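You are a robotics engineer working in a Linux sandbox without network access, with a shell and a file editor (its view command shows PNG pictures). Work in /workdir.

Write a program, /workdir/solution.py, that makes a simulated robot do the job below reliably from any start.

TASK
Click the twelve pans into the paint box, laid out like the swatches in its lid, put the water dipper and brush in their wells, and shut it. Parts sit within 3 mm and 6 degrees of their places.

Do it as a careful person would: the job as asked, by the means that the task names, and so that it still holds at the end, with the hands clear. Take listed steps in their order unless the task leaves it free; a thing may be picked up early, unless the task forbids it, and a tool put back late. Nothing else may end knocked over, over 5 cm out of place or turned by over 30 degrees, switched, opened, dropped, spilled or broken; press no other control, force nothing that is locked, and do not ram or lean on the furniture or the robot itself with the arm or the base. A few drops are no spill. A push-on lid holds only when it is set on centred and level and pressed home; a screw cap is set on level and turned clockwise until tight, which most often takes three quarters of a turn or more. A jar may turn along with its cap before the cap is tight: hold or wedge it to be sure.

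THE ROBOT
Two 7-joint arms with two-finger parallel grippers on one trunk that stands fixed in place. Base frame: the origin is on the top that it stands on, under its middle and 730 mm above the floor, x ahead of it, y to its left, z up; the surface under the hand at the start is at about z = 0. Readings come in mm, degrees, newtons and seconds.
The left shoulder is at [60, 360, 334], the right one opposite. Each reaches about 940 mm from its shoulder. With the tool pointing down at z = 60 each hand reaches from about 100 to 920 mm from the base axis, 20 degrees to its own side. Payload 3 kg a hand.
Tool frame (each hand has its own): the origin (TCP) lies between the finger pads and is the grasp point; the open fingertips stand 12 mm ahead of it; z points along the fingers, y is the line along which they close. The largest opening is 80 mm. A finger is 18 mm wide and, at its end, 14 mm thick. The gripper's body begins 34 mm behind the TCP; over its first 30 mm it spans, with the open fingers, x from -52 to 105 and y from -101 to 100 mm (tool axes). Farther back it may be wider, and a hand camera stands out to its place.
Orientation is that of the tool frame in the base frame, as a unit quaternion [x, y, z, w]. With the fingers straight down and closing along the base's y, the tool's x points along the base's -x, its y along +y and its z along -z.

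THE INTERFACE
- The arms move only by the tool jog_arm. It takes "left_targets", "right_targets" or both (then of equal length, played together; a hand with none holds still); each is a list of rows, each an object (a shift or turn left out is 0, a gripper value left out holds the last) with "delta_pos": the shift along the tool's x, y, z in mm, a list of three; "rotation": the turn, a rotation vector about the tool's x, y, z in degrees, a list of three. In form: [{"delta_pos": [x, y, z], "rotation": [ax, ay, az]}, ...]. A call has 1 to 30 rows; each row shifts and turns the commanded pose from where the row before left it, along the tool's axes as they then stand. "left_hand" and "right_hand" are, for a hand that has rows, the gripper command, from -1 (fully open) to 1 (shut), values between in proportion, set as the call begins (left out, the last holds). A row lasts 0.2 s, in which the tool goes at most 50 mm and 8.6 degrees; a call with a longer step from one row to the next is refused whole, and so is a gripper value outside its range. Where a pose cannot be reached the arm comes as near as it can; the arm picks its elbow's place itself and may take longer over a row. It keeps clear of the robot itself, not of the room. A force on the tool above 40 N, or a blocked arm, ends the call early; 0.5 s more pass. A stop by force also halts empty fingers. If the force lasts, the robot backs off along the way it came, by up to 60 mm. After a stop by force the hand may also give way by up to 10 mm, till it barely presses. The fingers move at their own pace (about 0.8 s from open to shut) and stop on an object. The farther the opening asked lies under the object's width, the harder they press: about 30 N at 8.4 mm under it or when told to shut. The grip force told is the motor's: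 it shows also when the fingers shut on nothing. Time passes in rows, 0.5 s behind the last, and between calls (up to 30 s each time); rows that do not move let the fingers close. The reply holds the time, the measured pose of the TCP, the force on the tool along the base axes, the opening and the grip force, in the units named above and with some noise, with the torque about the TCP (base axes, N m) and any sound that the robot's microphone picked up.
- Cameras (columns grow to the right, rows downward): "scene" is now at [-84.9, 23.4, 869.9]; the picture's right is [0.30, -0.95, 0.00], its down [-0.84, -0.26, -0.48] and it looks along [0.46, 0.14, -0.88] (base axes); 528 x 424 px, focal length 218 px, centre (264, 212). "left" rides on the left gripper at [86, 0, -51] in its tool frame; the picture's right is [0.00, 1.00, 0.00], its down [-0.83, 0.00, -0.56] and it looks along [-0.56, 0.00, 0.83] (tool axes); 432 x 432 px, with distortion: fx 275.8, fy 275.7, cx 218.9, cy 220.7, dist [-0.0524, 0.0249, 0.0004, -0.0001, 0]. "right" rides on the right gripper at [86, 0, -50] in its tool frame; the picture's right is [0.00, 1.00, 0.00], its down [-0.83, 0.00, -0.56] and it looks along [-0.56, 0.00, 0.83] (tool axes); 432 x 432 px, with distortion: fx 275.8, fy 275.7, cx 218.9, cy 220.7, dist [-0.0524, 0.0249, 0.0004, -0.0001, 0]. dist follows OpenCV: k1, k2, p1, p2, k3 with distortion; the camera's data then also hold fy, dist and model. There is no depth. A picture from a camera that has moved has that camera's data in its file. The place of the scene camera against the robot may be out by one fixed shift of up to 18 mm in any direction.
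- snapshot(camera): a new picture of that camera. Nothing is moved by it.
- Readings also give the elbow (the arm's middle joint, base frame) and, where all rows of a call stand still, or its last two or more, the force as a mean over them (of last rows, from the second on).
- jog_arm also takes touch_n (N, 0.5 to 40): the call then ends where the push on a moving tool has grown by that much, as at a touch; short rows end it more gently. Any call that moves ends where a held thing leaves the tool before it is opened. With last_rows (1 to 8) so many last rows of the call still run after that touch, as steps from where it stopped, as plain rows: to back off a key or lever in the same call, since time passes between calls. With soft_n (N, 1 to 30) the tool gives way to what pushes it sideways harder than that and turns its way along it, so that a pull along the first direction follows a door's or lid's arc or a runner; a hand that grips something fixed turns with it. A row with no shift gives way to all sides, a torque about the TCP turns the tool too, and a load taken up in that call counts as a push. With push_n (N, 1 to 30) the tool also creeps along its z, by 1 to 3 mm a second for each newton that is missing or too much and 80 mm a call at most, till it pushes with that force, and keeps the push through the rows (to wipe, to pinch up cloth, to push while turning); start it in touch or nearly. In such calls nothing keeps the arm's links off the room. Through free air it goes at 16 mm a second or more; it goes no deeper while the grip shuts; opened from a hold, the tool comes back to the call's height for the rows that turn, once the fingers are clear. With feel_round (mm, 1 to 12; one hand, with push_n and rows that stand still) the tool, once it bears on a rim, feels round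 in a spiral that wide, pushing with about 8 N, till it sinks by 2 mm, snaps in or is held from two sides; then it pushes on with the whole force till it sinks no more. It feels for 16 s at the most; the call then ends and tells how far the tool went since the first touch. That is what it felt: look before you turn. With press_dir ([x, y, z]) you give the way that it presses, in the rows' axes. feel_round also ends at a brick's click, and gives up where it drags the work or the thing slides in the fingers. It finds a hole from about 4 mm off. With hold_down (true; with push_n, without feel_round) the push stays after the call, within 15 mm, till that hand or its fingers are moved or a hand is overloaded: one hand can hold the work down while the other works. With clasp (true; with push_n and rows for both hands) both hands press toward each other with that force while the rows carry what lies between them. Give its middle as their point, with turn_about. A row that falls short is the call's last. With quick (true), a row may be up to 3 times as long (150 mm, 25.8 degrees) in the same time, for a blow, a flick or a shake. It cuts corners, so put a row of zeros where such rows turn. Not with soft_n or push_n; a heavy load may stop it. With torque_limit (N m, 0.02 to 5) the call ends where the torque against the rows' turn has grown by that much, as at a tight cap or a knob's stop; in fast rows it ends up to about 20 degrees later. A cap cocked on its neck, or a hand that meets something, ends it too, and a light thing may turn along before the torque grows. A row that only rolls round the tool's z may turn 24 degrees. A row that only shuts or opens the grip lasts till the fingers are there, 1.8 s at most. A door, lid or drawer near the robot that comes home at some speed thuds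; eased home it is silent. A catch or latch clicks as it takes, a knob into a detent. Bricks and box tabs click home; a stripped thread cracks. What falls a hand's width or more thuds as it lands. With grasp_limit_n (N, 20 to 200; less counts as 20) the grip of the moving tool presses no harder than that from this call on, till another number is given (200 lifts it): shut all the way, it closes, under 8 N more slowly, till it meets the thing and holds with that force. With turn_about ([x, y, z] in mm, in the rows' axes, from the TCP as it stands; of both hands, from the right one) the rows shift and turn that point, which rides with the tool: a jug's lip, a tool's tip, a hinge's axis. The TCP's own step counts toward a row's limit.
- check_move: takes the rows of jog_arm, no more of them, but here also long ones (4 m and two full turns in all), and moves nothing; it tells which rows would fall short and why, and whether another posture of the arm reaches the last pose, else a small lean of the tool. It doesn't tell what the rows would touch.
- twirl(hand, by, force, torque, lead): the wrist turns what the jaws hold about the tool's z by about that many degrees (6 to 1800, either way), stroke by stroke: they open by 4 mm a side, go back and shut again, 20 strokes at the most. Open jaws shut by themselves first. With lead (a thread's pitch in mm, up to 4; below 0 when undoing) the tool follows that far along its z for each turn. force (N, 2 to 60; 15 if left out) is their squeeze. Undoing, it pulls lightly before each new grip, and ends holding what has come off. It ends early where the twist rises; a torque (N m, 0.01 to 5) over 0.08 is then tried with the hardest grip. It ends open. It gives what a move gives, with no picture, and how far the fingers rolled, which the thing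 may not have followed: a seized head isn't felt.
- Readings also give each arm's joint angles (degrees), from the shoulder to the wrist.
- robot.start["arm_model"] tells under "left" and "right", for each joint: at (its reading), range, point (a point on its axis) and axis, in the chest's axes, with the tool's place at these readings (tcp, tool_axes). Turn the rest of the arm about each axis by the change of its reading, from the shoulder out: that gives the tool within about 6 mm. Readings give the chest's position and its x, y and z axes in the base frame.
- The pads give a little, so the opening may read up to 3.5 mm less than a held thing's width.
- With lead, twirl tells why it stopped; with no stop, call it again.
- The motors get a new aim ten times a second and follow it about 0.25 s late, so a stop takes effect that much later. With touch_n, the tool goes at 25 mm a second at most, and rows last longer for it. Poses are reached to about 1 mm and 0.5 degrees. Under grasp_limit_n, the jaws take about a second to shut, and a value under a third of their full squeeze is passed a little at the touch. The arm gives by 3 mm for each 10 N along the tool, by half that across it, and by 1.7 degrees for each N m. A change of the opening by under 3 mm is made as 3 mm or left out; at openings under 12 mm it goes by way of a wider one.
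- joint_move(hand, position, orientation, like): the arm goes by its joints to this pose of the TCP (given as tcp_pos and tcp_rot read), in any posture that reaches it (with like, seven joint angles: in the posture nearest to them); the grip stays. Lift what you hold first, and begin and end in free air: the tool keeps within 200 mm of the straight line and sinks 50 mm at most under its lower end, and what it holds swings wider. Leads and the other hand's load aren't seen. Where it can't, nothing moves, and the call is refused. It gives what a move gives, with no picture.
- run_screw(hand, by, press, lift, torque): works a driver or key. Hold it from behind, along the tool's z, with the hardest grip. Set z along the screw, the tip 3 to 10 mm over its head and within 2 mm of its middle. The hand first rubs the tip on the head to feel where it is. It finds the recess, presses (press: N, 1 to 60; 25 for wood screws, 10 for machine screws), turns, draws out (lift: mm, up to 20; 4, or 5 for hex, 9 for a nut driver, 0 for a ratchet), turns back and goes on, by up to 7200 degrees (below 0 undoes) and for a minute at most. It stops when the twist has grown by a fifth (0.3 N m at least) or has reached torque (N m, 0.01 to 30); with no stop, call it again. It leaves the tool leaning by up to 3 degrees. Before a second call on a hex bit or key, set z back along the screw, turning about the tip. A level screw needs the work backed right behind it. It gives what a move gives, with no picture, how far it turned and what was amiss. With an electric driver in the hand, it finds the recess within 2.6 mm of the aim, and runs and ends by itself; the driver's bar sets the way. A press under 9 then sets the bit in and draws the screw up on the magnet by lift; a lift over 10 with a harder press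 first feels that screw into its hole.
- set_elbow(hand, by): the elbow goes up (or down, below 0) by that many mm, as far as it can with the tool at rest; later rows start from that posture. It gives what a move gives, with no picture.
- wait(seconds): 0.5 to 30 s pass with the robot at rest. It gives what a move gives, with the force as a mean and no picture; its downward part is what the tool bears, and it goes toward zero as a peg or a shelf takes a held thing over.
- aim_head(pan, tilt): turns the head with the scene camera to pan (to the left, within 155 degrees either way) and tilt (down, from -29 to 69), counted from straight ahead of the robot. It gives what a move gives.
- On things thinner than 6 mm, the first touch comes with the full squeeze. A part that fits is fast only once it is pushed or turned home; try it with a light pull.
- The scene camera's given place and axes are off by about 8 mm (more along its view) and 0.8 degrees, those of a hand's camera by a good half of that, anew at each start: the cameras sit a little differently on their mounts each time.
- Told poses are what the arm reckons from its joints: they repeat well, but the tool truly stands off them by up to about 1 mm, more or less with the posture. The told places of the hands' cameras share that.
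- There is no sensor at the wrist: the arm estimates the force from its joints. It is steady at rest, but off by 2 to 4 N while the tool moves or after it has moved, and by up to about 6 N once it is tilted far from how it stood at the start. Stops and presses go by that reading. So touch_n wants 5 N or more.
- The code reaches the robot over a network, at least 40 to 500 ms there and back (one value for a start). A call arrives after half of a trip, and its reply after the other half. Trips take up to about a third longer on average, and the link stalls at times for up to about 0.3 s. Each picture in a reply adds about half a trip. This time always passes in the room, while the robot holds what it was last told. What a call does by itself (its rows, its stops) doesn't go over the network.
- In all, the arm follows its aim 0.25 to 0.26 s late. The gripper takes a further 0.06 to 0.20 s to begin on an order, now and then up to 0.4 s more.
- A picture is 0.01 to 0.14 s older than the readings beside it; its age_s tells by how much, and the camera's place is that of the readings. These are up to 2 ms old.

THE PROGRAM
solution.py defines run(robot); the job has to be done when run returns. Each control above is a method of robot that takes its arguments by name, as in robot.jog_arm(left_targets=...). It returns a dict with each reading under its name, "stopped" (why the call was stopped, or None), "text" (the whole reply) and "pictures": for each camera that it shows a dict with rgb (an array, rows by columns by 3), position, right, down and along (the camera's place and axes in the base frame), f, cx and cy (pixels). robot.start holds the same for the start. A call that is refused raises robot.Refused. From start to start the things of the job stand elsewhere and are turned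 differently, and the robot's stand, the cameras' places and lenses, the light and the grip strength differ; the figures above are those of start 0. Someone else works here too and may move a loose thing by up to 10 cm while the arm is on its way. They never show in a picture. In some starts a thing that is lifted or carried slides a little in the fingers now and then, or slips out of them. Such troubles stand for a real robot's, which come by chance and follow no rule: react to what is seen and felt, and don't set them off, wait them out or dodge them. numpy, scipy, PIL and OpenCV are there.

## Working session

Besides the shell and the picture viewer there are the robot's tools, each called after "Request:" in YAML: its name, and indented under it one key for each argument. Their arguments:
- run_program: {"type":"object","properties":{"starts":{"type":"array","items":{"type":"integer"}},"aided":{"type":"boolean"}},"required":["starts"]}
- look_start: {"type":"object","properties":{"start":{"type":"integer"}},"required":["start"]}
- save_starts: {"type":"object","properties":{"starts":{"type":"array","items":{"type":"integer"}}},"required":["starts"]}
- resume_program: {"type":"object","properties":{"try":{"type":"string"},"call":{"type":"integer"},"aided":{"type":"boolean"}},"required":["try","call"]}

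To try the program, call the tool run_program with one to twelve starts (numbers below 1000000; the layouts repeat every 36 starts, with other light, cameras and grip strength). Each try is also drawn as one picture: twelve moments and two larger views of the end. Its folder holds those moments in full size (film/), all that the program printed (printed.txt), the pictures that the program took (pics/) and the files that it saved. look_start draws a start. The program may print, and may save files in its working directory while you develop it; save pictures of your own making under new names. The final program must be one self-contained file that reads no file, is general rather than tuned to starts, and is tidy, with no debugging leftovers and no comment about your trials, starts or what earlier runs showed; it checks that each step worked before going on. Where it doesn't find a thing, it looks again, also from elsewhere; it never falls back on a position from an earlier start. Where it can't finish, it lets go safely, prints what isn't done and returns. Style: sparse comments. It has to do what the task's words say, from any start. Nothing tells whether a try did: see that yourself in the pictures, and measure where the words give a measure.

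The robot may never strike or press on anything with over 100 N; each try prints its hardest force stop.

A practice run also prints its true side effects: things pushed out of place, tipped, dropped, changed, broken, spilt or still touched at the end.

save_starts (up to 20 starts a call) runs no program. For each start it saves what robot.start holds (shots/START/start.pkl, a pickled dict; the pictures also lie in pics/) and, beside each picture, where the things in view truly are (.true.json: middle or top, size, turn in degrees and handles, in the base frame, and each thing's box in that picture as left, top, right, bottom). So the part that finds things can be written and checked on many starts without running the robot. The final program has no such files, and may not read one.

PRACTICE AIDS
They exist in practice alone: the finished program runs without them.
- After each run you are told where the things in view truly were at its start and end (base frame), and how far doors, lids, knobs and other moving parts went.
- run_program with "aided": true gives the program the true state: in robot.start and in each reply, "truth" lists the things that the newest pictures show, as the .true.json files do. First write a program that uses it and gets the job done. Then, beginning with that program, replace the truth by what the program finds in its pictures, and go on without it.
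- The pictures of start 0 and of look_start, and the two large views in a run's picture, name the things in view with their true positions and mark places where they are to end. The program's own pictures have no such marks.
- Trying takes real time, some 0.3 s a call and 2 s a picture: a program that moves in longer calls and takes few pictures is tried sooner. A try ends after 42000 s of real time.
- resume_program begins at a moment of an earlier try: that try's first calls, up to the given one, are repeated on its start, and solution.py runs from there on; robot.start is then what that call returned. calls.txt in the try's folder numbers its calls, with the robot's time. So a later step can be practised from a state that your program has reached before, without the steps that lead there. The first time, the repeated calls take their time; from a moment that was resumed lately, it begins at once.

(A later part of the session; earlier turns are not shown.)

```bash
cd /workdir && cat src/c_vision.py src/d_parts.py
```

```text
# Pictures

def sample(image, uv, interpolation=cv2.INTER_LINEAR):
    flat = uv.reshape(len(uv), -1, 2).astype(np.float32)
    out = cv2.remap(image, flat, None, interpolation, borderMode=cv2.BORDER_REPLICATE)
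    return out.reshape(uv.shape[:-1] + image.shape[2:])


def told_pose(picture):
    axes = np.array([picture['right'], picture['down'], picture['along']]).T
    return pose(Rotation.from_matrix(axes).as_matrix(), picture['position'])


class Camera:
    """The left hand's camera, with the correction to where it is said to sit."""

    def __init__(self, robot, arm):
        self.robot, self.arm = robot, arm
        self.correction = np.eye(4)
        self.mounts = [inv(arm.tool) @ told_pose(robot.start['pictures']['left'])]

    @property
    def mount(self):
        mean = np.mean(self.mounts, axis=0)
        return pose(Rotation.from_matrix(mean[:3, :3]).as_matrix(), mean[:3, 3]) @ self.correction

    def shoot(self):
        self.arm.take_reply(self.robot.wait(seconds=0.5))
        picture = self.robot.snapshot(camera='left')['pictures']['left']
        self.mounts.append(inv(self.arm.tool) @ told_pose(picture))
        return View(picture, self, self.arm.opening)


class View:
    def __init__(self, picture, camera, opening):
        self.told, self.opening = told_pose(picture), opening
        self.focal = np.array([picture['f'], picture.get('fy', picture['f'])])
        self.centre = np.array([picture['cx'], picture['cy']])
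        self.dist = np.array(picture.get('dist', np.zeros(5)), float)
        self.rgb = cv2.GaussianBlur(picture['rgb'].astype(np.float32), (0, 0), 0.5)
        self.size = np.array(self.rgb.shape[1::-1])
        self.grey = self.rgb @ np.float32([0.3, 0.6, 0.1])
        self.white = self.rgb.min(2)
        r, g, b = np.moveaxis(self.rgb, 2, 0)
        self.red = np.clip((r - g - 0.8 * np.abs(g - b)) / (r + g + b + 30), 0, 0.25) * 400
        self.place(camera)

    def place(self, camera):
        self.pose = self.told @ camera.correction
        self.eye = self.pose[:3, 3]
        self.tool = self.pose @ inv(camera.mount)
        self.free = ~self.covered(placed(finger_blocks(self.opening), self.tool), 4)

    def local(self, points):
        return (points - self.eye) @ self.pose[:3, :3]

    def project(self, points):
        c = self.local(np.asarray(points, float))
        x, y = np.moveaxis(np.clip(c[..., :2] / np.maximum(c[..., 2:], 1.0), -3, 3), -1, 0)
        k1, k2, p1, p2, k3 = self.dist
        r2 = np.minimum(x * x + y * y, 1.6)
        gain = 1 + r2 * (k1 + r2 * (k2 + r2 * k3))
        return np.stack([x * gain + 2 * p1 * x * y + p2 * (r2 + 2 * x * x),
                         y * gain + 2 * p2 * x * y + p1 * (r2 + 2 * y * y)], -1) * self.focal + self.centre

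    def on_plane(self, uv, height):
        xy = (np.asarray(uv, float).reshape(-1, 1, 2) - self.centre) / self.focal
        xy = cv2.undistortPoints(xy, np.eye(3), self.dist)[:, 0]
        rays = np.c_[xy, np.ones(len(xy))] @ self.pose[:3, :3].T
        return self.eye + rays * (height - self.eye[2]) / np.minimum(rays[:, 2:], -0.05)

    def covered(self, blocks, grow):
        mask = np.zeros(self.grey.shape, np.uint8)
        for b in blocks:
            ends = corners(b)
            points = np.linspace(ends[:, None], ends[None], 7).reshape(-1, 3)
            points = points[self.local(points)[:, 2] > 15]
            if len(points) > 2:
                cv2.fillConvexPoly(mask, cv2.convexHull(np.round(self.project(points)).astype(np.int32)), 1)
        return cv2.dilate(mask, np.ones((2 * grow + 1,) * 2, np.uint8)) > 0

    def inside(self, uv, border=3):
        return ((uv > border) & (uv < self.size - 1 - border)).all(-1)

    def shows(self, uv, border=3):
        u, v = np.moveaxis(np.clip(np.round(uv).astype(int), 0, self.size - 1), -1, 0)
        return self.inside(uv, border) & self.free[v, u]

    def across(self, points, tangents, normals):
        """Edge points in the picture, with directions along the edge and toward its normal."""
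        uv = self.project(points)
        along = unit(self.project(points + 0.3 * tangents) - uv)
        out = along[..., ::-1] * (1, -1)
        side = dot(self.project(points + 0.3 * normals) - uv, out)
        return uv, along, out * np.where(side < 0, -1, 1)[..., None]

    def pull(self, points, out):
        """Pixels moved along `out` for each mm that the points move."""
        c = self.local(points)
        scaled = out * self.focal / c[:, 2:]
        return np.c_[scaled, -dot(scaled, c[:, :2]) / c[:, 2]] @ self.pose[:3, :3].T


def steps(image, uv, along, out, offsets, width=1.0):
    """The rise of the image across each edge point, at each offset from it."""
    line = uv[:, None] + offsets[..., None] * out[:, None]
    spread = line[:, :, None] + np.arange(-2.0, 2.1)[:, None] * along[:, None, None]
    half = out[:, None, None] * width / 2
    return (sample(image, spread + half, cv2.INTER_CUBIC) - sample(image, spread - half, cv2.INTER_CUBIC)).mean(2)


def peaks(response, offsets):
    """Place and height of each row's peak; height 0 where it lies at the row's end."""
    k = response.argmax(1)
    inner = np.clip(k, 1, len(offsets) - 2)
    a, b, c = (response[np.arange(len(k)), inner + d] for d in (-1, 0, 1))
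    fine = np.clip(0.5 * (a - c) / np.minimum(a - 2 * b + c, -1e-6), -1, 1)
    return offsets[inner] + fine * (offsets[1] - offsets[0]), np.where(k == inner, b, 0)


def search_offsets(span):
    return np.linspace(-span, span, 2 * int(min(3 * span, span + 8)) + 1)


def jacobian(pull, points, T):
    """Pixels moved for each component of a twist in the frame T."""
    R = T[:3, :3]
    return np.c_[pull @ R, np.radians(np.cross(points - T[:3, 3], pull)) @ R]


def robust_step(J, misses, scale, prior_weights, prior_misses):
    x = np.zeros(J.shape[1])
    for shrink in (3.0, 2.0, 1.0, 1.0):
        weighted = J / (1 + ((misses - J @ x) / (scale * shrink)) ** 2)[:, None]
        x = np.linalg.solve(weighted.T @ J + np.diag(prior_weights),
                            weighted.T @ misses + prior_weights * prior_misses)
    return x


def plan_view(views, channel, height, low, high, cell, occluders=()):
    """The mean of a channel on a level plane, and where it was seen; rows are x, columns y."""
    x, y = np.meshgrid(*(np.arange(a, b, cell) for a, b in zip(low, high)), indexing='ij')
    points = np.stack([x, y, np.full(x.shape, height)], -1)
    total, count = np.zeros(x.shape), np.zeros(x.shape)
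    for view in views:
        uv = view.project(points)
        seen = view.shows(uv)
        seen[seen] = ~hidden(view.eye, points[seen], occluders, 2.0)
        weight = seen / (1 + (norm(points[..., :2] - view.eye[:2]) / 150) ** 2)
        total += weight * sample(channel(view), uv)
        count += weight
    return (total / np.maximum(count, 1e-6)).astype(np.float32), count > 0


def best_frames(image, half, bands, yaws, low, cell):
    """For each yaw, the best (score, x, y, yaw) of a rectangle's outline with weighted bands."""
    n = int((norm(half) + 16) / cell)
    padded = np.pad(image, n)
    x, y = np.mgrid[-n:n + 1, -n:n + 1] * cell
    found = []
    for yaw in yaws:
        c, s = np.cos(np.radians(yaw)), np.sin(np.radians(yaw))
        beyond = np.maximum(np.abs(c * x + s * y) - half[0], np.abs(c * y - s * x) - half[1])
        kernel = np.zeros(x.shape, np.float32)
        for start, end, weight in bands:
            band = np.clip(np.minimum(beyond - start, end - beyond) / cell + 0.5, 0, 1)
            kernel += weight * band / band.sum()
        _, score, _, (j, i) = cv2.minMaxLoc(cv2.matchTemplate(padded, kernel, cv2.TM_CCORR))
        found.append((score, low[0] + i * cell, low[1] + j * cell, yaw))
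    return sorted(found, reverse=True)


def find_board(views):
    def green(view):
        return np.clip((view.rgb[..., 1] - view.rgb[..., 0]) / (view.grey + 10) * 12, -1, 1)

    low, cell = (-60, -280), 2.0
    image, _ = plan_view(views, green, BOARD_HEIGHT, low, (1080, 480), cell)
    bands = ((-10, 0, 1.0), (0, 10, -1.0))
    _, x, y, yaw = best_frames(image, BOARD_HALF, bands, np.arange(-12, 12.1, 1.0), low, cell)[0]
    return pose(turn(EZ, yaw), (x, y, BOARD_HEIGHT))


# The box

def outline(centre, half, step=4.0):
    """Points and outward normals round a rectangle on the deck."""
    rows = []
    for k, sign in itertools.product((0, 1), (-1, 1)):
        out, along = sign * np.eye(3)[k], np.eye(3)[1 - k]
        reach = half[1 - k] - 2.5
        for t in np.linspace(-reach, reach, int(2 * reach / step) + 2):
            rows.append([np.r_[centre, 0] + out * half[k] + along * t, out])
    return np.array(rows)


RING = turn(EZ, np.arange(0, 360, 10)) @ EX
RIM_EDGES = outline((0, 0), DECK_HALF)
WELL_EDGES = np.concatenate(
    [outline(well, WELL_HALF) for well in WELLS] + [outline(GROOVE, GROOVE_HALF)]
    + [np.stack([np.r_[DIPPER_WELL, 0] + DIPPER_WELL_RADIUS * RING, RING], 1)])


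def box_edges(view, box, span, occluders):
    """Measure the deck's edges: points, pulls, misses in pixels, and which ones were looked for."""
    edges = RIM_EDGES if span > 5 else np.concatenate([RIM_EDGES, WELL_EDGES])
    rim = np.arange(len(edges)) < len(RIM_EDGES)
    points, normals = apply(box, edges[:, 0]), edges[:, 1] @ box[:3, :3].T
    uv, along, out = view.across(points, np.cross(box[:3, 2], normals), normals)
    use = view.shows(uv) & (rim | (dot(view.eye - points, normals) > 0))
    use &= ~hidden(view.eye, points, occluders, 1.0)
    if not use.any():
        return np.zeros((0, 3)), np.zeros((0, 3)), np.zeros(0), rim[use]
    offsets = search_offsets(span)
    if span > 5:
        response = steps(view.red, uv[use], along[use], out[use], offsets, 3.0)
        response *= steps(view.grey, uv[use], along[use], out[use], offsets, 3.0) < -5
    else:
        response = steps(view.grey, uv[use], along[use], out[use], offsets)
        response[rim[use]] *= -1
    miss, strength = peaks(response, offsets)
    return points[use], view.pull(points[use], out[use]), np.where(strength > 4, miss, np.nan), rim[use]


def fit_box(views, box, spans, occluders=(), tilt_weight=0.3):
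    """Refine the box's pose; also tell the share of its rim and of its wells that matches."""
    guess = box
    for span in spans:
        J, misses = [], []
        for view in views:
            points, pull, miss, _ = box_edges(view, box, span, occluders)
            J.append(jacobian(pull, points, box)[np.isfinite(miss)])
            misses.append(miss[np.isfinite(miss)])
        weights = np.array([0.01, 0.01, 0.3 * tilt_weight, tilt_weight, tilt_weight, 0.01]) * span
        box = box @ twist(robust_step(np.concatenate(J), np.concatenate(misses), span / 5,
                                      weights, untwist(inv(box) @ guess)))
    measured = [box_edges(view, box, 3.0, occluders) for view in views]
    hit = np.concatenate([np.abs(np.nan_to_num(m[2], nan=9)) < 0.9 for m in measured])
    rim = np.concatenate([m[3] for m in measured])
    return box, min((hit[part].sum() + 2) / (part.sum() + 8) for part in (rim, ~rim))


def find_box(views, contents=()):
    """Search the views for the box: (pose, match)."""
    low, cell = (60, -200), 2.0
    image, _ = plan_view(views, lambda view: view.red, 20.0, low, (950, 460), cell)
    bands = ((-5, 1, 1.0), (-14, -6, -1.0), (3, 9, -0.3))
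    best, tried = (None, 0.0), []
    for _, x, y, yaw in best_frames(image, BOX_HALF, bands, np.arange(0, 180, 3.0), low, cell):
        if any(np.hypot(x - a, y - b) < 25 and abs((yaw - c + 90) % 180 - 90) < 8 for a, b, c in tried):
            continue
        tried.append((x, y, yaw))
        for flip in (0, 180):
            box = pose(turn(EZ, yaw + flip), (x, y, 20.0))
            view = max(views, key=lambda v: v.shows(v.project(apply(box, RIM_EDGES[:, 0]))).sum())
            inside = placed(contents, box) if len(contents) else ()
            best = max(best, fit_box([view], box, (12, 8, 6, 3, 2, 2), inside), key=lambda f: f[1])
        if len(tried) == 4:
            break
    return best


def calibrate(camera, views, box):
    """Fit the box and the camera's seat on the hand together."""
    for span in (14, 10, 6, 4, 3, 2, 2, 1.5):
        J, misses = [], []
        for i, view in enumerate(views):
            points, pull, miss, _ = box_edges(view, box, span, ())
            seat = -jacobian(pull, points, view.pose)
            own = np.zeros((len(points), len(views), 6))
            own[:, i] = seat
            J.append(np.c_[jacobian(pull, points, box), seat, own.reshape(len(points), 6 * len(views))][np.isfinite(miss)])
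            misses.append(miss[np.isfinite(miss)])
        weights = np.r_[np.full(12, 0.01), np.tile([10, 10, 10, 300, 300, 300], len(views))]
        x = robust_step(np.concatenate(J), np.concatenate(misses), span / 5, weights, 0)
        box, camera.correction = box @ twist(x[:6]), camera.correction @ twist(x[6:12])
        for view in views:
            view.place(camera)
    return box


# The parts

OUTLINE, CREASE, RIM, PAINT = range(4)
# evidence grows with the length of edge that is borne out; match is the share on the worst side
Fit = collections.namedtuple('Fit', 'pose evidence match')


class Shape:
    """A part's bounds and edges; each edge is (start, end, face normal, face normal, kind)."""

    def __init__(self, name, half, edges, attitudes):
        self.name, self.half, self.attitudes = name, np.array(half), attitudes
        rows, kinds = [], []
        for start, end, first, second, kind in edges:
            n = int(np.ceil(norm(end - start) / 4))
            rows += [(start + (end - start) * (i + 0.5) / n, (end - start) / n, first, second)
                     for i in range(n)]
            kinds += [kind] * n
        self.points, self.spans, self.first, self.second = np.swapaxes(rows, 0, 1)
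        self.kinds = np.array(kinds)

    def block(self, T, grow=0.0):
        return block(-self.half - grow, self.half + grow, T)

    def depth(self, R):
        """How far the part reaches below its centre."""
        return np.abs(R[..., 2, :]) @ self.half

    def edges(self, T, eye):
        """Points, spans, outward directions and how plainly each edge should show."""
        Rt, p = np.swapaxes(T[..., :3, :3], -1, -2), T[..., None, :3, 3]
        sight = unit((eye - p) @ T[..., :3, :3] - self.points)
        a, b = dot(sight, self.first), dot(sight, self.second)
        crease = (self.kinds == CREASE) & (a > 0.15) & (b > 0.15)
        weight = np.where(self.kinds == PAINT, a > 0.25, (a * b < 0) + 0.5 * crease)
        outward = self.second + self.first * (self.kinds != PAINT)[:, None]
        return self.points @ Rt + p, self.spans @ Rt, outward @ Rt, weight


def attitudes(yaws, *leans):
    return np.concatenate([turn(EZ, yaws) @ turn(axis, lean) for axis, lean in leans])


def pan_shape(shaded=False):
    """In the hand's shade only the side that faces the camera is brighter than the paint."""
    x, y, top, foot, edges = 9.5, 15.0, 5.9, -5.7, []
    for out, reach, side in ((EX, x, y), (-EX, x, y), (EY, y, x), (-EY, y, x)):
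        along = np.cross(EZ, out)
        for inset, z, face, kind in ((0, top, EZ, OUTLINE if shaded else RIM), (0, foot, -EZ, CREASE),
                                     (1.15, top, out if shaded else EZ, PAINT)):
            middle, half = out * (reach - inset) + z * EZ, along * (side - 1 - inset)
            edges.append((middle - half, middle + half, face, out, kind))
        corner = out * reach + along * side
        edges.append((corner - 5 * EZ, corner + 5 * EZ, out, along, CREASE))
    leans = [(EY, a) for a in (20, 38, 56, 74, 90)] + [(EX, a) for a in (18, 35, 90)]
    leans += [(EY + s * k * EX, a) for s in (-1, 1) for k, a in ((1, 24), (0.4, 35), (0.2, 55))]
    level = attitudes(np.arange(0, 180, 7.5), (EY, 0), (EY, 180))
    return Shape('pan', (x, y, 6.5), edges,
                 np.concatenate([level, attitudes(np.arange(0, 360, 10.0), *leans)]))


def turned_edges(axis, across, sides, profile, rings):
    """Edges of a body of revolution: profile is (from, radius, to, radius), a ring (at, radius, face, kind)."""
    spokes = turn(axis, np.arange(sides + 1) * 360 / sides) @ across
    facets = unit(spokes[:-1] + spokes[1:])
    edges = []
    for i, (spoke, facet) in enumerate(zip(spokes, facets)):
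        for a, ra, b, rb in profile:
            slope = axis * (ra - rb) / (b - a)
            edges.append((a * axis + ra * spoke, b * axis + rb * spoke,
                          unit(facet + slope), unit(facets[i - 1] + slope), OUTLINE))
        for at, r, face, kind in rings:
            edges.append((at * axis + r * spoke, at * axis + r * spokes[i + 1],
                          face * axis if face else facet, facet, kind))
    return edges


def dipper_shape():
    rings = ((8.5, 17.0, 1, CREASE), (8.5, 15.6, 1, PAINT), (-7.5, 17.0, -1, CREASE))
    leans = attitudes(np.arange(0, 360, 20.0), (EY, 20), (EY, 90))
    return Shape('dipper', (17.0, 17.0, 8.5), turned_edges(EZ, EX, 24, [(-7, 17, 8, 17)], rings),
                 np.concatenate([attitudes([0.0], (EY, 0), (EY, 180)), leans]))


def brush_shape():
    profile = ((-75, 2.7, -61, 6), (-61, 6, 20, 6), (20, 6, 29, 4.5),
               (53.5, 3.2, 60, 4.1), (60, 4.1, 67, 2.9), (67, 2.9, 75, 0.3))
    rings = ((-75, 2.7, -1, CREASE), (29, 4.4, 0, CREASE), (53.5, 3.2, 0, CREASE))
    return Shape('brush', (75.0, 6.35, 5.5), turned_edges(EX, EY, 12, profile, rings),
                 attitudes(np.arange(0, 360, 1.5), (EY, 0)))


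PAN, DIPPER, BRUSH = pan_shape(), dipper_shape(), brush_shape()
HELD_PAN = pan_shape(shaded=True)
HANDLE = grid(np.linspace(-58, 18, 20), (-2, 2), [4])
PAINT_PATCH = grid(np.linspace(-5, 5, 5), np.linspace(-10, 10, 9), [6.5])


def rate(view, shape, poses, shifts, occluders):
    """How well the picture's edges bear out each pose at each shift."""
    centre = poses[:, :3, 3].mean(0)
    frame, distance = swing(EZ, view.eye - centre), norm(view.eye - centre)

    def flat(points):
        c = (points - view.eye) @ frame
        return c[..., :2] * -distance / c[..., 2:]

    points, spans, outward, weight = shape.edges(poses, view.eye)
    at, moved = flat(points), np.round(flat(centre + shifts)).astype(int)
    n = int(np.abs(at).max() + np.abs(moved).max()) + 3
    cells = centre + np.moveaxis(np.mgrid[-n:n + 1, -n:n + 1], 0, -1) @ frame[:, :2].T
    uv = view.project(cells)
    patch = sample(cv2.GaussianBlur(view.rgb, (0, 0), 0.4 * view.focal[0] / distance), uv)
    seen = view.shows(uv) & ~hidden(view.eye, cells + 12 * frame[:, 2], occluders)
    level = 0.045 * (cv2.blur(patch.mean(2), (9, 9)) + 30)
    gx, gy = np.gradient(np.dstack([patch, patch.min(2)]) / level[..., None], axis=(0, 1))
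    maps = np.zeros((2, 16) + seen.shape, np.float32)
    for k, (c, s, _) in enumerate(turn(EZ, np.arange(16) * 22.5) @ EX):
        rise, skew = np.float32(c) * gx + np.float32(s) * gy, np.float32(c) * gy - np.float32(s) * gx
        for m, g in enumerate((0.6 * (norm(rise[..., :3]) - 1.5 * norm(skew[..., :3])),
                               rise[..., 3] - 1.5 * np.abs(skew[..., 3]))):
            g = np.maximum(g, 0) / (np.maximum(g, 0) + 1)
            maps[m, k] = seen * (0.3 * g + 0.7 * cv2.dilate(g, np.ones((3, 3))) - 0.35)
    span = flat(points + spans) - at
    normal = span[..., ::-1] * (1, -1)
    normal *= np.sign(dot(normal, flat(points + outward) - at))[..., None]
    sector = np.round(np.arctan2(normal[..., 1], normal[..., 0]) * 8 / np.pi).astype(int) % 16
    cell = np.round(at).astype(int) + n
    index = np.ravel_multi_index((1 * (shape.kinds == PAINT), sector, cell[..., 0], cell[..., 1]), maps.shape)
    values = maps.ravel()[index[..., None] + moved @ (2 * n + 1, 1)]
    return (np.float32(weight * norm(span))[:, None] @ values)[:, 0]


def part_edges(view, shape, T, reach, occluders):
    """Measure a part's edges: points, pulls, misses in pixels, strengths and lengths."""
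    points, spans, outward, weight = shape.edges(T, view.eye)
    uv, along, out = view.across(points, unit(spans), outward)
    length = weight * norm(np.cross(spans, unit(points - view.eye)))
    use = (length > 0.3) & view.shows(uv) & ~hidden(view.eye, points, occluders)
    span = max(reach * view.focal[0] / norm(view.eye - T[:3, 3]), 1.7)
    offsets, kinds = search_offsets(span), shape.kinds[:, None]
    change = 0.6 * norm(steps(view.rgb, uv, along, out, offsets))
    rise = steps(view.white, uv, along, out, offsets)
    response = np.where(kinds == PAINT, rise, change * ((kinds != RIM) | (rise < 0)))
    miss, strength = peaks(response * (1 - 0.3 * (offsets / span) ** 2), offsets)
    strength = (np.maximum(strength, 0) / (0.035 * (sample(view.grey, uv) + 30))) ** 2
    return [a[use] for a in (points, view.pull(points, out), miss, strength / (strength + 1), length)]


def fit_part(views, shape, guess, sigmas, occluders=(), axes=np.eye(3), reaches=(2.5, 1.6, 1.0, 1.0)):
    """Refine a part's pose, which may stray from the guess by the sigmas along and about the axes."""
    frame = start = pose(axes, guess[:3, 3])
    for i, reach in enumerate(reaches):
        T = frame @ inv(start) @ guess
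        points, pull, miss, strength, length = (
            np.concatenate(a) for a in zip(*(part_edges(v, shape, T, reach, occluders) for v in views)))
        if i < len(reaches) - 1:
            weight = strength * np.sqrt(length / 4)
            J = jacobian(pull, points, frame) * weight[:, None]
            frame = frame @ twist(robust_step(J, miss * weight, 0.5 * reach, np.array(sigmas, float) ** -2,
                                              untwist(inv(frame) @ start)))
    merit = strength / (1 + (miss / norm(pull) / 0.8) ** 4)
    sides = length * np.maximum(RING[::3] @ unit(pull).T, 0) ** 2
    return Fit(T, dot(length, merit - 0.35), ((sides @ merit + 1) / (sides.sum(1) + 5)).min())


def search_part(views, shape, poses, shifts, sigmas, occluders=(), axes=np.eye(3)):
    """The best fit that grows out of the best rated poses."""
    scores = sum(rate(view, shape, poses, shifts, occluders) for view in views)
    best, fits = scores.max(1), []
    for _ in range(6):
        k = best.argmax()
        if fits and best[k] < 0.5 * scores.max():
            break
        guess = shifted(poses[k], shifts[scores[k].argmax()])
        fits.append(fit_part(views, shape, guess, sigmas, occluders, axes))
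        best[(np.abs(poses - poses[k]).max((1, 2)) < 0.2)] = -np.inf
    return max(fits, key=lambda fit: fit.evidence)


def saliency(view):
    """How much each pixel stands out, in hue or by its brightness, from all the ground around it."""
    logs = np.log(view.rgb + 12)
    r, g, b = np.moveaxis(logs, 2, 0)
    features = np.dstack([r - g, b - (r + g) / 2, logs.mean(2) - 4.7])
    shrink = min(view.eye[2] / 800, 0.5)
    small = cv2.resize(features, None, fx=shrink, fy=shrink, interpolation=cv2.INTER_AREA)
    ground = cv2.medianBlur(np.clip(small * 100 + 128, 0, 255).astype(np.uint8), 25)
    least = np.inf
    for dx, dy in grid((-13, 0, 13), (-13, 0, 13)):
        near = cv2.warpAffine(ground, np.array([[1, 0, dx], [0, 1, dy]]) / shrink, tuple(view.size),
                              borderMode=cv2.BORDER_REPLICATE)
        odd = features - (near.astype(np.float32) - 128) / 100
        least = np.minimum(least, norm(odd[..., :2]) + 0.5 * np.maximum(odd[..., 2] - 0.15, 0))
    return np.clip((least - 0.05) / 0.15, 0, 1)


def find_spots(views, occluders):
    """Places where something small lies, the plainest first."""
    (low, high), cell = AREA, 2.0
    image, _ = plan_view(views, saliency, 13.0, low, high, cell, occluders)
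    image = cv2.GaussianBlur(image, (0, 0), 3.5) - cv2.GaussianBlur(image, (0, 0), 12)
    tops = np.argwhere((image == cv2.dilate(image, np.ones((13, 13)))) & (image > 0.08))
    return sorted(((image[i, j], np.array([i, j]) * cell + low) for i, j in tops), key=lambda s: -s[0])


def blueness(view):
    return np.clip((view.rgb[..., 2] - view.rgb[..., :2].max(2)) / (view.grey + 10) * 8, 0, 1)


def find_handle(views, height, occluders):
    """Where the brush's middle may lie, judging by its blue handle."""
    image, _ = plan_view(views, blueness, height, AREA[0], AREA[1], 2.0, occluders)
    bands = ((-5, 0, 1.0), (4, 9, -1.0))
    _, x, y, yaw = best_frames(image, np.array([50.0, 5.0]), bands, np.arange(0, 180, 4.0), AREA[0], 2.0)[0]
    return [(x, y, height) + turn(EZ, yaw) @ EX * ahead for ahead in (23, -23)]


def read_swatches(view, box):
    """Each swatch's linear colour as a share of the paper's brightness; None unless all are plain."""
    def colours(centres, half):
        patch = grid(*(np.linspace(-h, h, 5) for h in half), [0])
        uv = view.project(apply(lid_frame(box, LID_OPEN), centres[:, None] + patch))
        rgb = sample(view.rgb, uv)
        return (np.median(rgb, 1) / 255) ** 2.2, view.shows(uv).all() and rgb.std(1).max() < 22

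    paint, plain = colours(SWATCHES, (5, 9))
    paper, _ = colours(SWATCHES * (1, 0, 1) + SWATCHES.mean(0) * EY, (6, 3))
    swatches = paint / paper.mean(1, keepdims=True)
    return swatches if plain and swatches.min(1).max() < 0.7 else None


def colour_costs(view, T, swatches):
    """How badly each swatch explains a pan's paint, allowing for shade and glare."""
    paint = np.median(sample(view.rgb, view.project(apply(T, PAINT_PATCH))), 0)
    edge = PAN.kinds == PAINT
    rim = PAN.points[edge, None] + np.linspace(0, 1.4, 5)[:, None] * PAN.second[edge, None]
    white = (np.median(sample(view.grey, view.project(apply(T, rim))).max(1)) / 255) ** 2.2
    white *= np.exp(norm(view.eye - T[:3, 3]) / 1000)
    light, glare = grid(np.linspace(-1, 1, 41), np.linspace(0, 0.8, 25) ** 2).T
    linear = white * (np.exp(light)[:, None] * swatches[:, None] + glare[:, None])
    miss = norm(255 * np.minimum(linear, 1) ** (1 / 2.2) - paint) / (3 + 0.025 * paint.max())
    return np.sqrt((miss ** 2 + (light / 0.3) ** 2 + glare / 0.04).min(1))
```

```bash
cd /workdir && cat src/e_scene.py
```

```text
# The scene

Seat = collections.namedtuple('Seat', 'shape pose')
SEATS = [Seat(shape, pose(p=(*xy, shape.half[2] - WELL_DEPTH)))
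         for shape, xy in [(PAN, well) for well in WELLS] + [(DIPPER, DIPPER_WELL), (BRUSH, GROOVE)]]
SURVEYS = (((200, 230), (400, 270), (600, 270), (800, 250), (800, 10), (600, 10), (400, 10), (190, 20)),
           ((130, 110), (250, 340), (500, 340), (730, 330), (880, 160), (700, 110), (720, -70), (490, -50),
            (320, 140), (260, -70)))
MATCH = 0.36


class Part:
    def __init__(self, shape):
        self.shape, self.pose = shape, None
        self.views, self.colours, self.failures = [], [], 0


class Scene:
    """What is known of the box and the loose parts, and the looking that keeps it true."""

    def __init__(self, robot):
        self.arm = Arm(robot, self.obstacles)
        self.camera = Camera(robot, self.arm)
        self.board = self.box = self.swatches = None
        self.lid_angle = LID_OPEN
        self.parts, self.filled = [], set()
        self.surveys = itertools.cycle(SURVEYS)

    def furniture(self):
        table = block((-300, -600, -50), (1300, 700, 0))
        if self.board is None:
            return [table, block((0, -150, 0), (1000, 450, 100)), block((200, -400, 0), (850, -200, 280))]
        leaflet = self.board @ pose(turn(EX, -60), (0, -BOARD_HALF[1] - 10, -BOARD_HEIGHT))
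        return [table, block((*-BOARD_HALF, -BOARD_HEIGHT), (*BOARD_HALF, 0), self.board),
                block((-270, -305, -20), (270, 0, 0), leaflet)]

    def contents(self, box):
        return [SEATS[k].shape.block(box @ SEATS[k].pose) for k in self.filled]

    def box_blocks(self):
        if self.box is None:
            return []
        return [base_block(self.box)] + lid_blocks(self.box, self.lid_angle) + self.contents(self.box)

    def loose_blocks(self, but=None, grow=0.0):
        return [part.shape.block(part.pose, grow) for part in self.parts if part is not but]

    def obstacles(self, but=None):
        return np.array(self.furniture() + self.box_blocks() + self.loose_blocks(but, 1.0))

    def occluders(self, but=None):
        return np.array(list(ROBOT_FEET) + self.box_blocks() + self.loose_blocks(but))

    def trays(self):
        """The frames of the deck and of the open lid's inside."""
        return self.box, lid_frame(self.box, LID_OPEN) @ pose(p=(0, LID_LENGTH / 2, LID_WALL - LID_DEPTH))

    def on_box(self, point):
        return any(beyond(tray, BOX_HALF, point) < 0 and apply(inv(tray), point)[2] > -3 for tray in self.trays())

    def supports(self, point):
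        """Frames on the surfaces that a part near this point may rest on."""
        deck, lid = self.trays()
        off_board, off_deck = beyond(self.board, BOARD_HALF, point), beyond(deck, BOX_HALF, point)
        if off_deck > 8 and self.on_box(point):
            levels = [(lid, 0), (lid, 3)]
        else:
            ground = [(self.board, -BOARD_HEIGHT)] * int(off_board > -12) + [(self.board, 0)] * int(off_board < 8)
            levels = ground * int(off_deck > -10) + [(deck, z) for z in (-4.5, -2, 0, 8)] * int(off_deck <= 8)
        return [frame @ pose(p=(*apply(inv(frame), point)[:2], z)) for frame, z in levels]

    def missing(self):
        """The shapes of which fewer are known than there are seats for."""
        return [shape for shape in (PAN, DIPPER, BRUSH)
                if sum(part.shape is shape for part in self.parts) < len(self.free_seats(shape))]

    def free_seats(self, shape):
        return [k for k, seat in enumerate(SEATS) if seat.shape is shape and k not in self.filled]

    def look(self, target, distance, toward=EZ, roll=None):
        """A list of one picture of the target, taken from about that way; empty if out of reach."""
        leans = [(0, 0)] + list(itertools.product((15, 30, 45), range(0, 360, 45)))
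        framings = ((1.0, 0), (1.35, 0), (1.0, 20))
        lean, heading, spin, farther, aside = np.array(
            [(*a, r, *b) for a, r, b in itertools.product(leans, range(0, 360, 30), framings)], float).T
        R = swing(EZ, toward) @ turn(EZ, heading) @ turn(EY, lean) @ turn(EZ, spin - heading)
        eyes = target + R[:, :, 2] * distance * farther[:, None]
        goals = pose(R @ DOWN @ turn(EX, -aside), eyes) @ inv(self.camera.mount)
        costs = lean / 3 + (farther - 1) * 20 + aside / 8
        if roll is not None:
            costs += np.abs((spin - roll + 180) % 360 - 180) / 5
        if self.arm.begin_any(goals[:, None], costs, self.arm.body(), self.obstacles(), 16.0) is None:
            note('no look', target)  #D
            return []
        return [self.camera.shoot()]

    def look_round(self, target, distance, heading=0):
        ways = turn(EZ, heading + np.arange(0, 360, 120)) @ turn(EY, 30) @ EZ
        return [view for way in ways for view in self.look(target, distance, way)]

    def survey(self):
        return [view for xy in next(self.surveys) for view in self.look(np.r_[xy, 0.0], 290)]

    def explore(self):
        views = []
        for _ in range(3):
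            views += self.survey()
            box, match = find_box(views)
            note('box', untwist(box), match)  #D
            if match > 0.6:
                break
        else:
            raise Trouble('the open paint box was not found')
        self.box, self.board = box, find_board(views)
        close = []
        for roll in (0, 120, 240):
            close += self.look(box[:3, 3], 190, EZ, roll)
        for heading in (0, 120, 240):
            close += self.look(box[:3, 3], 180, turn(EZ, heading) @ turn(EY, 35) @ EZ, heading - 90)
        self.box = calibrate(self.camera, close, box)
        for view in views:
            view.place(self.camera)
        self.board = find_board(views)
        note('box', untwist(self.box), 'corr', untwist(self.camera.correction), np.array([fit_box([v], self.box, ())[1] for v in close]), 'board', untwist(self.board))  #D
        self.read_lid()
        self.review(views + close)

    def read_lid(self):
        lid = lid_frame(self.box, LID_OPEN)
        for distance, lean in ((230, 0.5), (280, 0.0), (200, 1.0), (320, 0.5)):
            for view in self.look(apply(lid, SWATCHES.mean(0)), distance, swing(EZ, lid[:3, 2], lean) @ EZ):
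                self.swatches = read_swatches(view, self.box)
                if self.swatches is not None:
                    return
        raise Trouble('the swatches in the lid could not be read')

    def track_box(self, view, others=()):
        """Follow a small shift of the box; False if it is not there."""
        occluders = self.contents(self.box) + list(others)
        for spans in ((4, 2.5, 2), (30, 16, 8, 4, 2.5, 2)):
            box, match = fit_box([view], self.box, spans, occluders, 3.0)
            note('  track box', untwist(inv(self.box) @ box), match)  #D
            if match > (0.3 if norm(untwist(inv(self.box) @ box)) < 1.5 else 0.62):
                self.box = box
                return True
        return False

    def regain_box(self):
        """Look for the box from above, after it has been moved."""
        for attempt in range(3):
            views = self.survey() if attempt else self.look(self.box[:3, 3], 330)
            box, match = find_box(views, self.contents(np.eye(4))) if views else (None, 0)
            note('regain box', match)  #D
            if match > 0.55:
                self.box = box
                return
        raise Trouble('the paint box was not found again')

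    def showing(self, views, point, part=None):
        """The nearest views in which a place or part is plain to see; on the box one is too few."""
        around = point + 9 * RING[::9] if part is None else apply(part.pose, 0.8 * part.shape.half * RING[::9])
        occluders = self.occluders(part)
        seen = [view for view in views if view.shows(view.project(around), 8).all()
                and angle_between(view.eye - point, EZ) < 62
                and not hidden(view.eye, point + 6 * EZ, occluders, 1.0)]
        if len(seen) == 1 and self.on_box(point):
            return []
        return sorted(seen, key=lambda view: norm(view.eye - point))[:3]

    def search(self, views, part, point):
        """The best resting pose for a part near a point."""
        shape, occluders, supports = part.shape, self.occluders(part), self.supports(point)
        R, span, axes = shape.attitudes, np.arange(-7.5, 8, 1.5), supports[0][:3, :3]
        poses = np.concatenate([support @ pose(R, shape.depth(R)[:, None] * EZ) for support in supports])
        sigmas = (9, 9, 1.0, 3, 3, 20) if shape is BRUSH else (9, 9, 1.0, 12, 12, 20)
        fit = search_part(views, shape, poses, grid(span, span, [0]) @ axes.T, sigmas, occluders, axes)
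        R, centre = fit.pose[:3, :3], fit.pose[:3, 3]
        if shape is BRUSH:
            side = unit(np.cross(EZ, R[:, 0]))
            R = np.c_[R[:, 0], side, np.cross(R[:, 0], side)]
            blue = sample(blueness(views[0]), views[0].project(apply(pose(R, centre), HANDLE))).mean()
            fit = Fit(pose(R, centre), fit.evidence, fit.match * (blue > 0.5))
        upward = max(np.r_[R.T, -R.T], key=lambda axis: dot(axis, axes[:, 2]))
        if fit.match < 0.1 or angle_between(upward, axes[:, 2]) > (2.5 if shape is BRUSH else 10):
            return fit
        R, sight = swing(upward, axes[:, 2]) @ R, centre - views[0].eye
        rise = min((dot(support[:3, 3] - centre, axes[:, 2]) + shape.depth(axes.T @ R) for support in supports),
                   key=abs)
        flat = pose(R, centre + sight * rise / dot(sight, axes[:, 2]))
        return fit_part(views, shape, flat, (3, 3, 0.4, 0.1, 0.1, 5), occluders, axes)

    def borne_out(self, part, T, views):
        fit = fit_part(views, part.shape, T, (0.3, 0.3, 0.3, 1, 1, 1), self.occluders(part), reaches=(1.5, 1, 1))
        return fit.match > MATCH - 0.06

    def place(self, part, views, point):
        """Fit a part to new views, and to its earlier ones if it has lain still; False if it is not there."""
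        fit = self.search(views + part.views, part, point)
        if part.views and not all(self.borne_out(part, fit.pose, some) for some in (views, part.views)):
            part.views, part.colours = [], []
            fit = self.search(views, part, point)
        if fit.match > 0.28 or part.pose is not None: note('  place', part.shape.name, fit.pose[:3, 3], 'tilt %.0f ev %.0f m %.2f' % (angle_between(fit.pose[:3, 2], EZ), *fit[1:]), len(views), len(part.views))  #D
        if fit.match < MATCH or fit.evidence < 25 * len(views):
            return False
        part.pose, part.views = fit.pose, (views + part.views)[:3]
        if part.shape is PAN:
            part.colours += [colour_costs(view, part.pose, self.swatches) for view in views
                             if angle_between(view.eye - part.pose[:3, 3], part.pose[:3, 2]) < 68]
        return True

    def discover(self, views, point, shapes):
        seen = self.showing(views, point)
        if not seen or (self.parts and distance_to(point, np.array(self.loose_blocks())).min() < 5):
            return
        for part in map(Part, shapes):
            if self.free_seats(part.shape) and self.place(part, seen, point):
                others = np.array(self.loose_blocks() + self.contents(self.box) + list(ROBOT_FEET))
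                if clearance(part.shape.block(part.pose)[None, None], others)[0] > -3.5:
                    return self.parts.append(part)

    def review(self, views):
        """Bring the list of loose parts up to date with these pictures."""
        if not views:
            return
        for part in list(self.parts):
            seen = self.showing(views, part.pose[:3, 3], part)
            if seen and not self.place(part, seen, part.pose[:3, 3]):
                self.parts.remove(part)
        fixed = list(ROBOT_FEET) + self.box_blocks()
        if BRUSH in self.missing():
            for point in find_handle(views, 13.0, fixed):
                self.discover(views, point, [BRUSH])
        for _, xy in find_spots(views, fixed):
            self.discover(views, np.r_[xy, 13.0], [PAN, DIPPER])

    def search_tray(self, tray):
        """Look for a part that has come to lie on the deck or in the lid."""
        views = self.look_round(tray[:3, 3], 190)
        if BRUSH in self.missing():
            for point in find_handle(views, tray[2, 3] + 9, ()):
                self.discover(views, point, [BRUSH])
        finds = []
        for shape in set(self.missing()) - {BRUSH}:
            for point in apply(tray, grid(np.linspace(-98, 98, 14), np.linspace(-68, 68, 10), [9])):
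                seen = self.showing(views, point)
                if seen:
                    finds.append((self.search(seen, Part(shape), point), shape))
        note('tray', [(f.pose[:3, 3].round(), round(f.evidence), round(f.match, 2)) for f, _ in sorted(finds, key=lambda find: -find[0].evidence)[:5]])  #D
        for fit, shape in sorted(finds, key=lambda find: -find[0].evidence):
            if shape in self.missing() and fit.match > MATCH and fit.evidence > 50:
                self.discover(views, fit.pose[:3, 3], [shape])

    def seats_for_parts(self):
        """Match the loose parts to the free seats, the pans by colour: {part: (seat, doubt)}."""
        matches = {part: (self.free_seats(part.shape)[0], 0.0) for part in self.parts
                   if part.shape is not PAN and self.free_seats(part.shape)}
        pans, seats = [part for part in self.parts if part.shape is PAN], self.free_seats(PAN)
        if pans and seats:
            costs = np.array([np.mean(pan.colours or [np.full(len(WELLS), 3.0)], axis=0) for pan in pans])
            for i, j in zip(*linear_sum_assignment(costs[:, seats])):
                matches[pans[i]] = seats[j], costs[i, seats[j]] - costs[i].min() if pans[i].colours else np.inf
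        return matches
```

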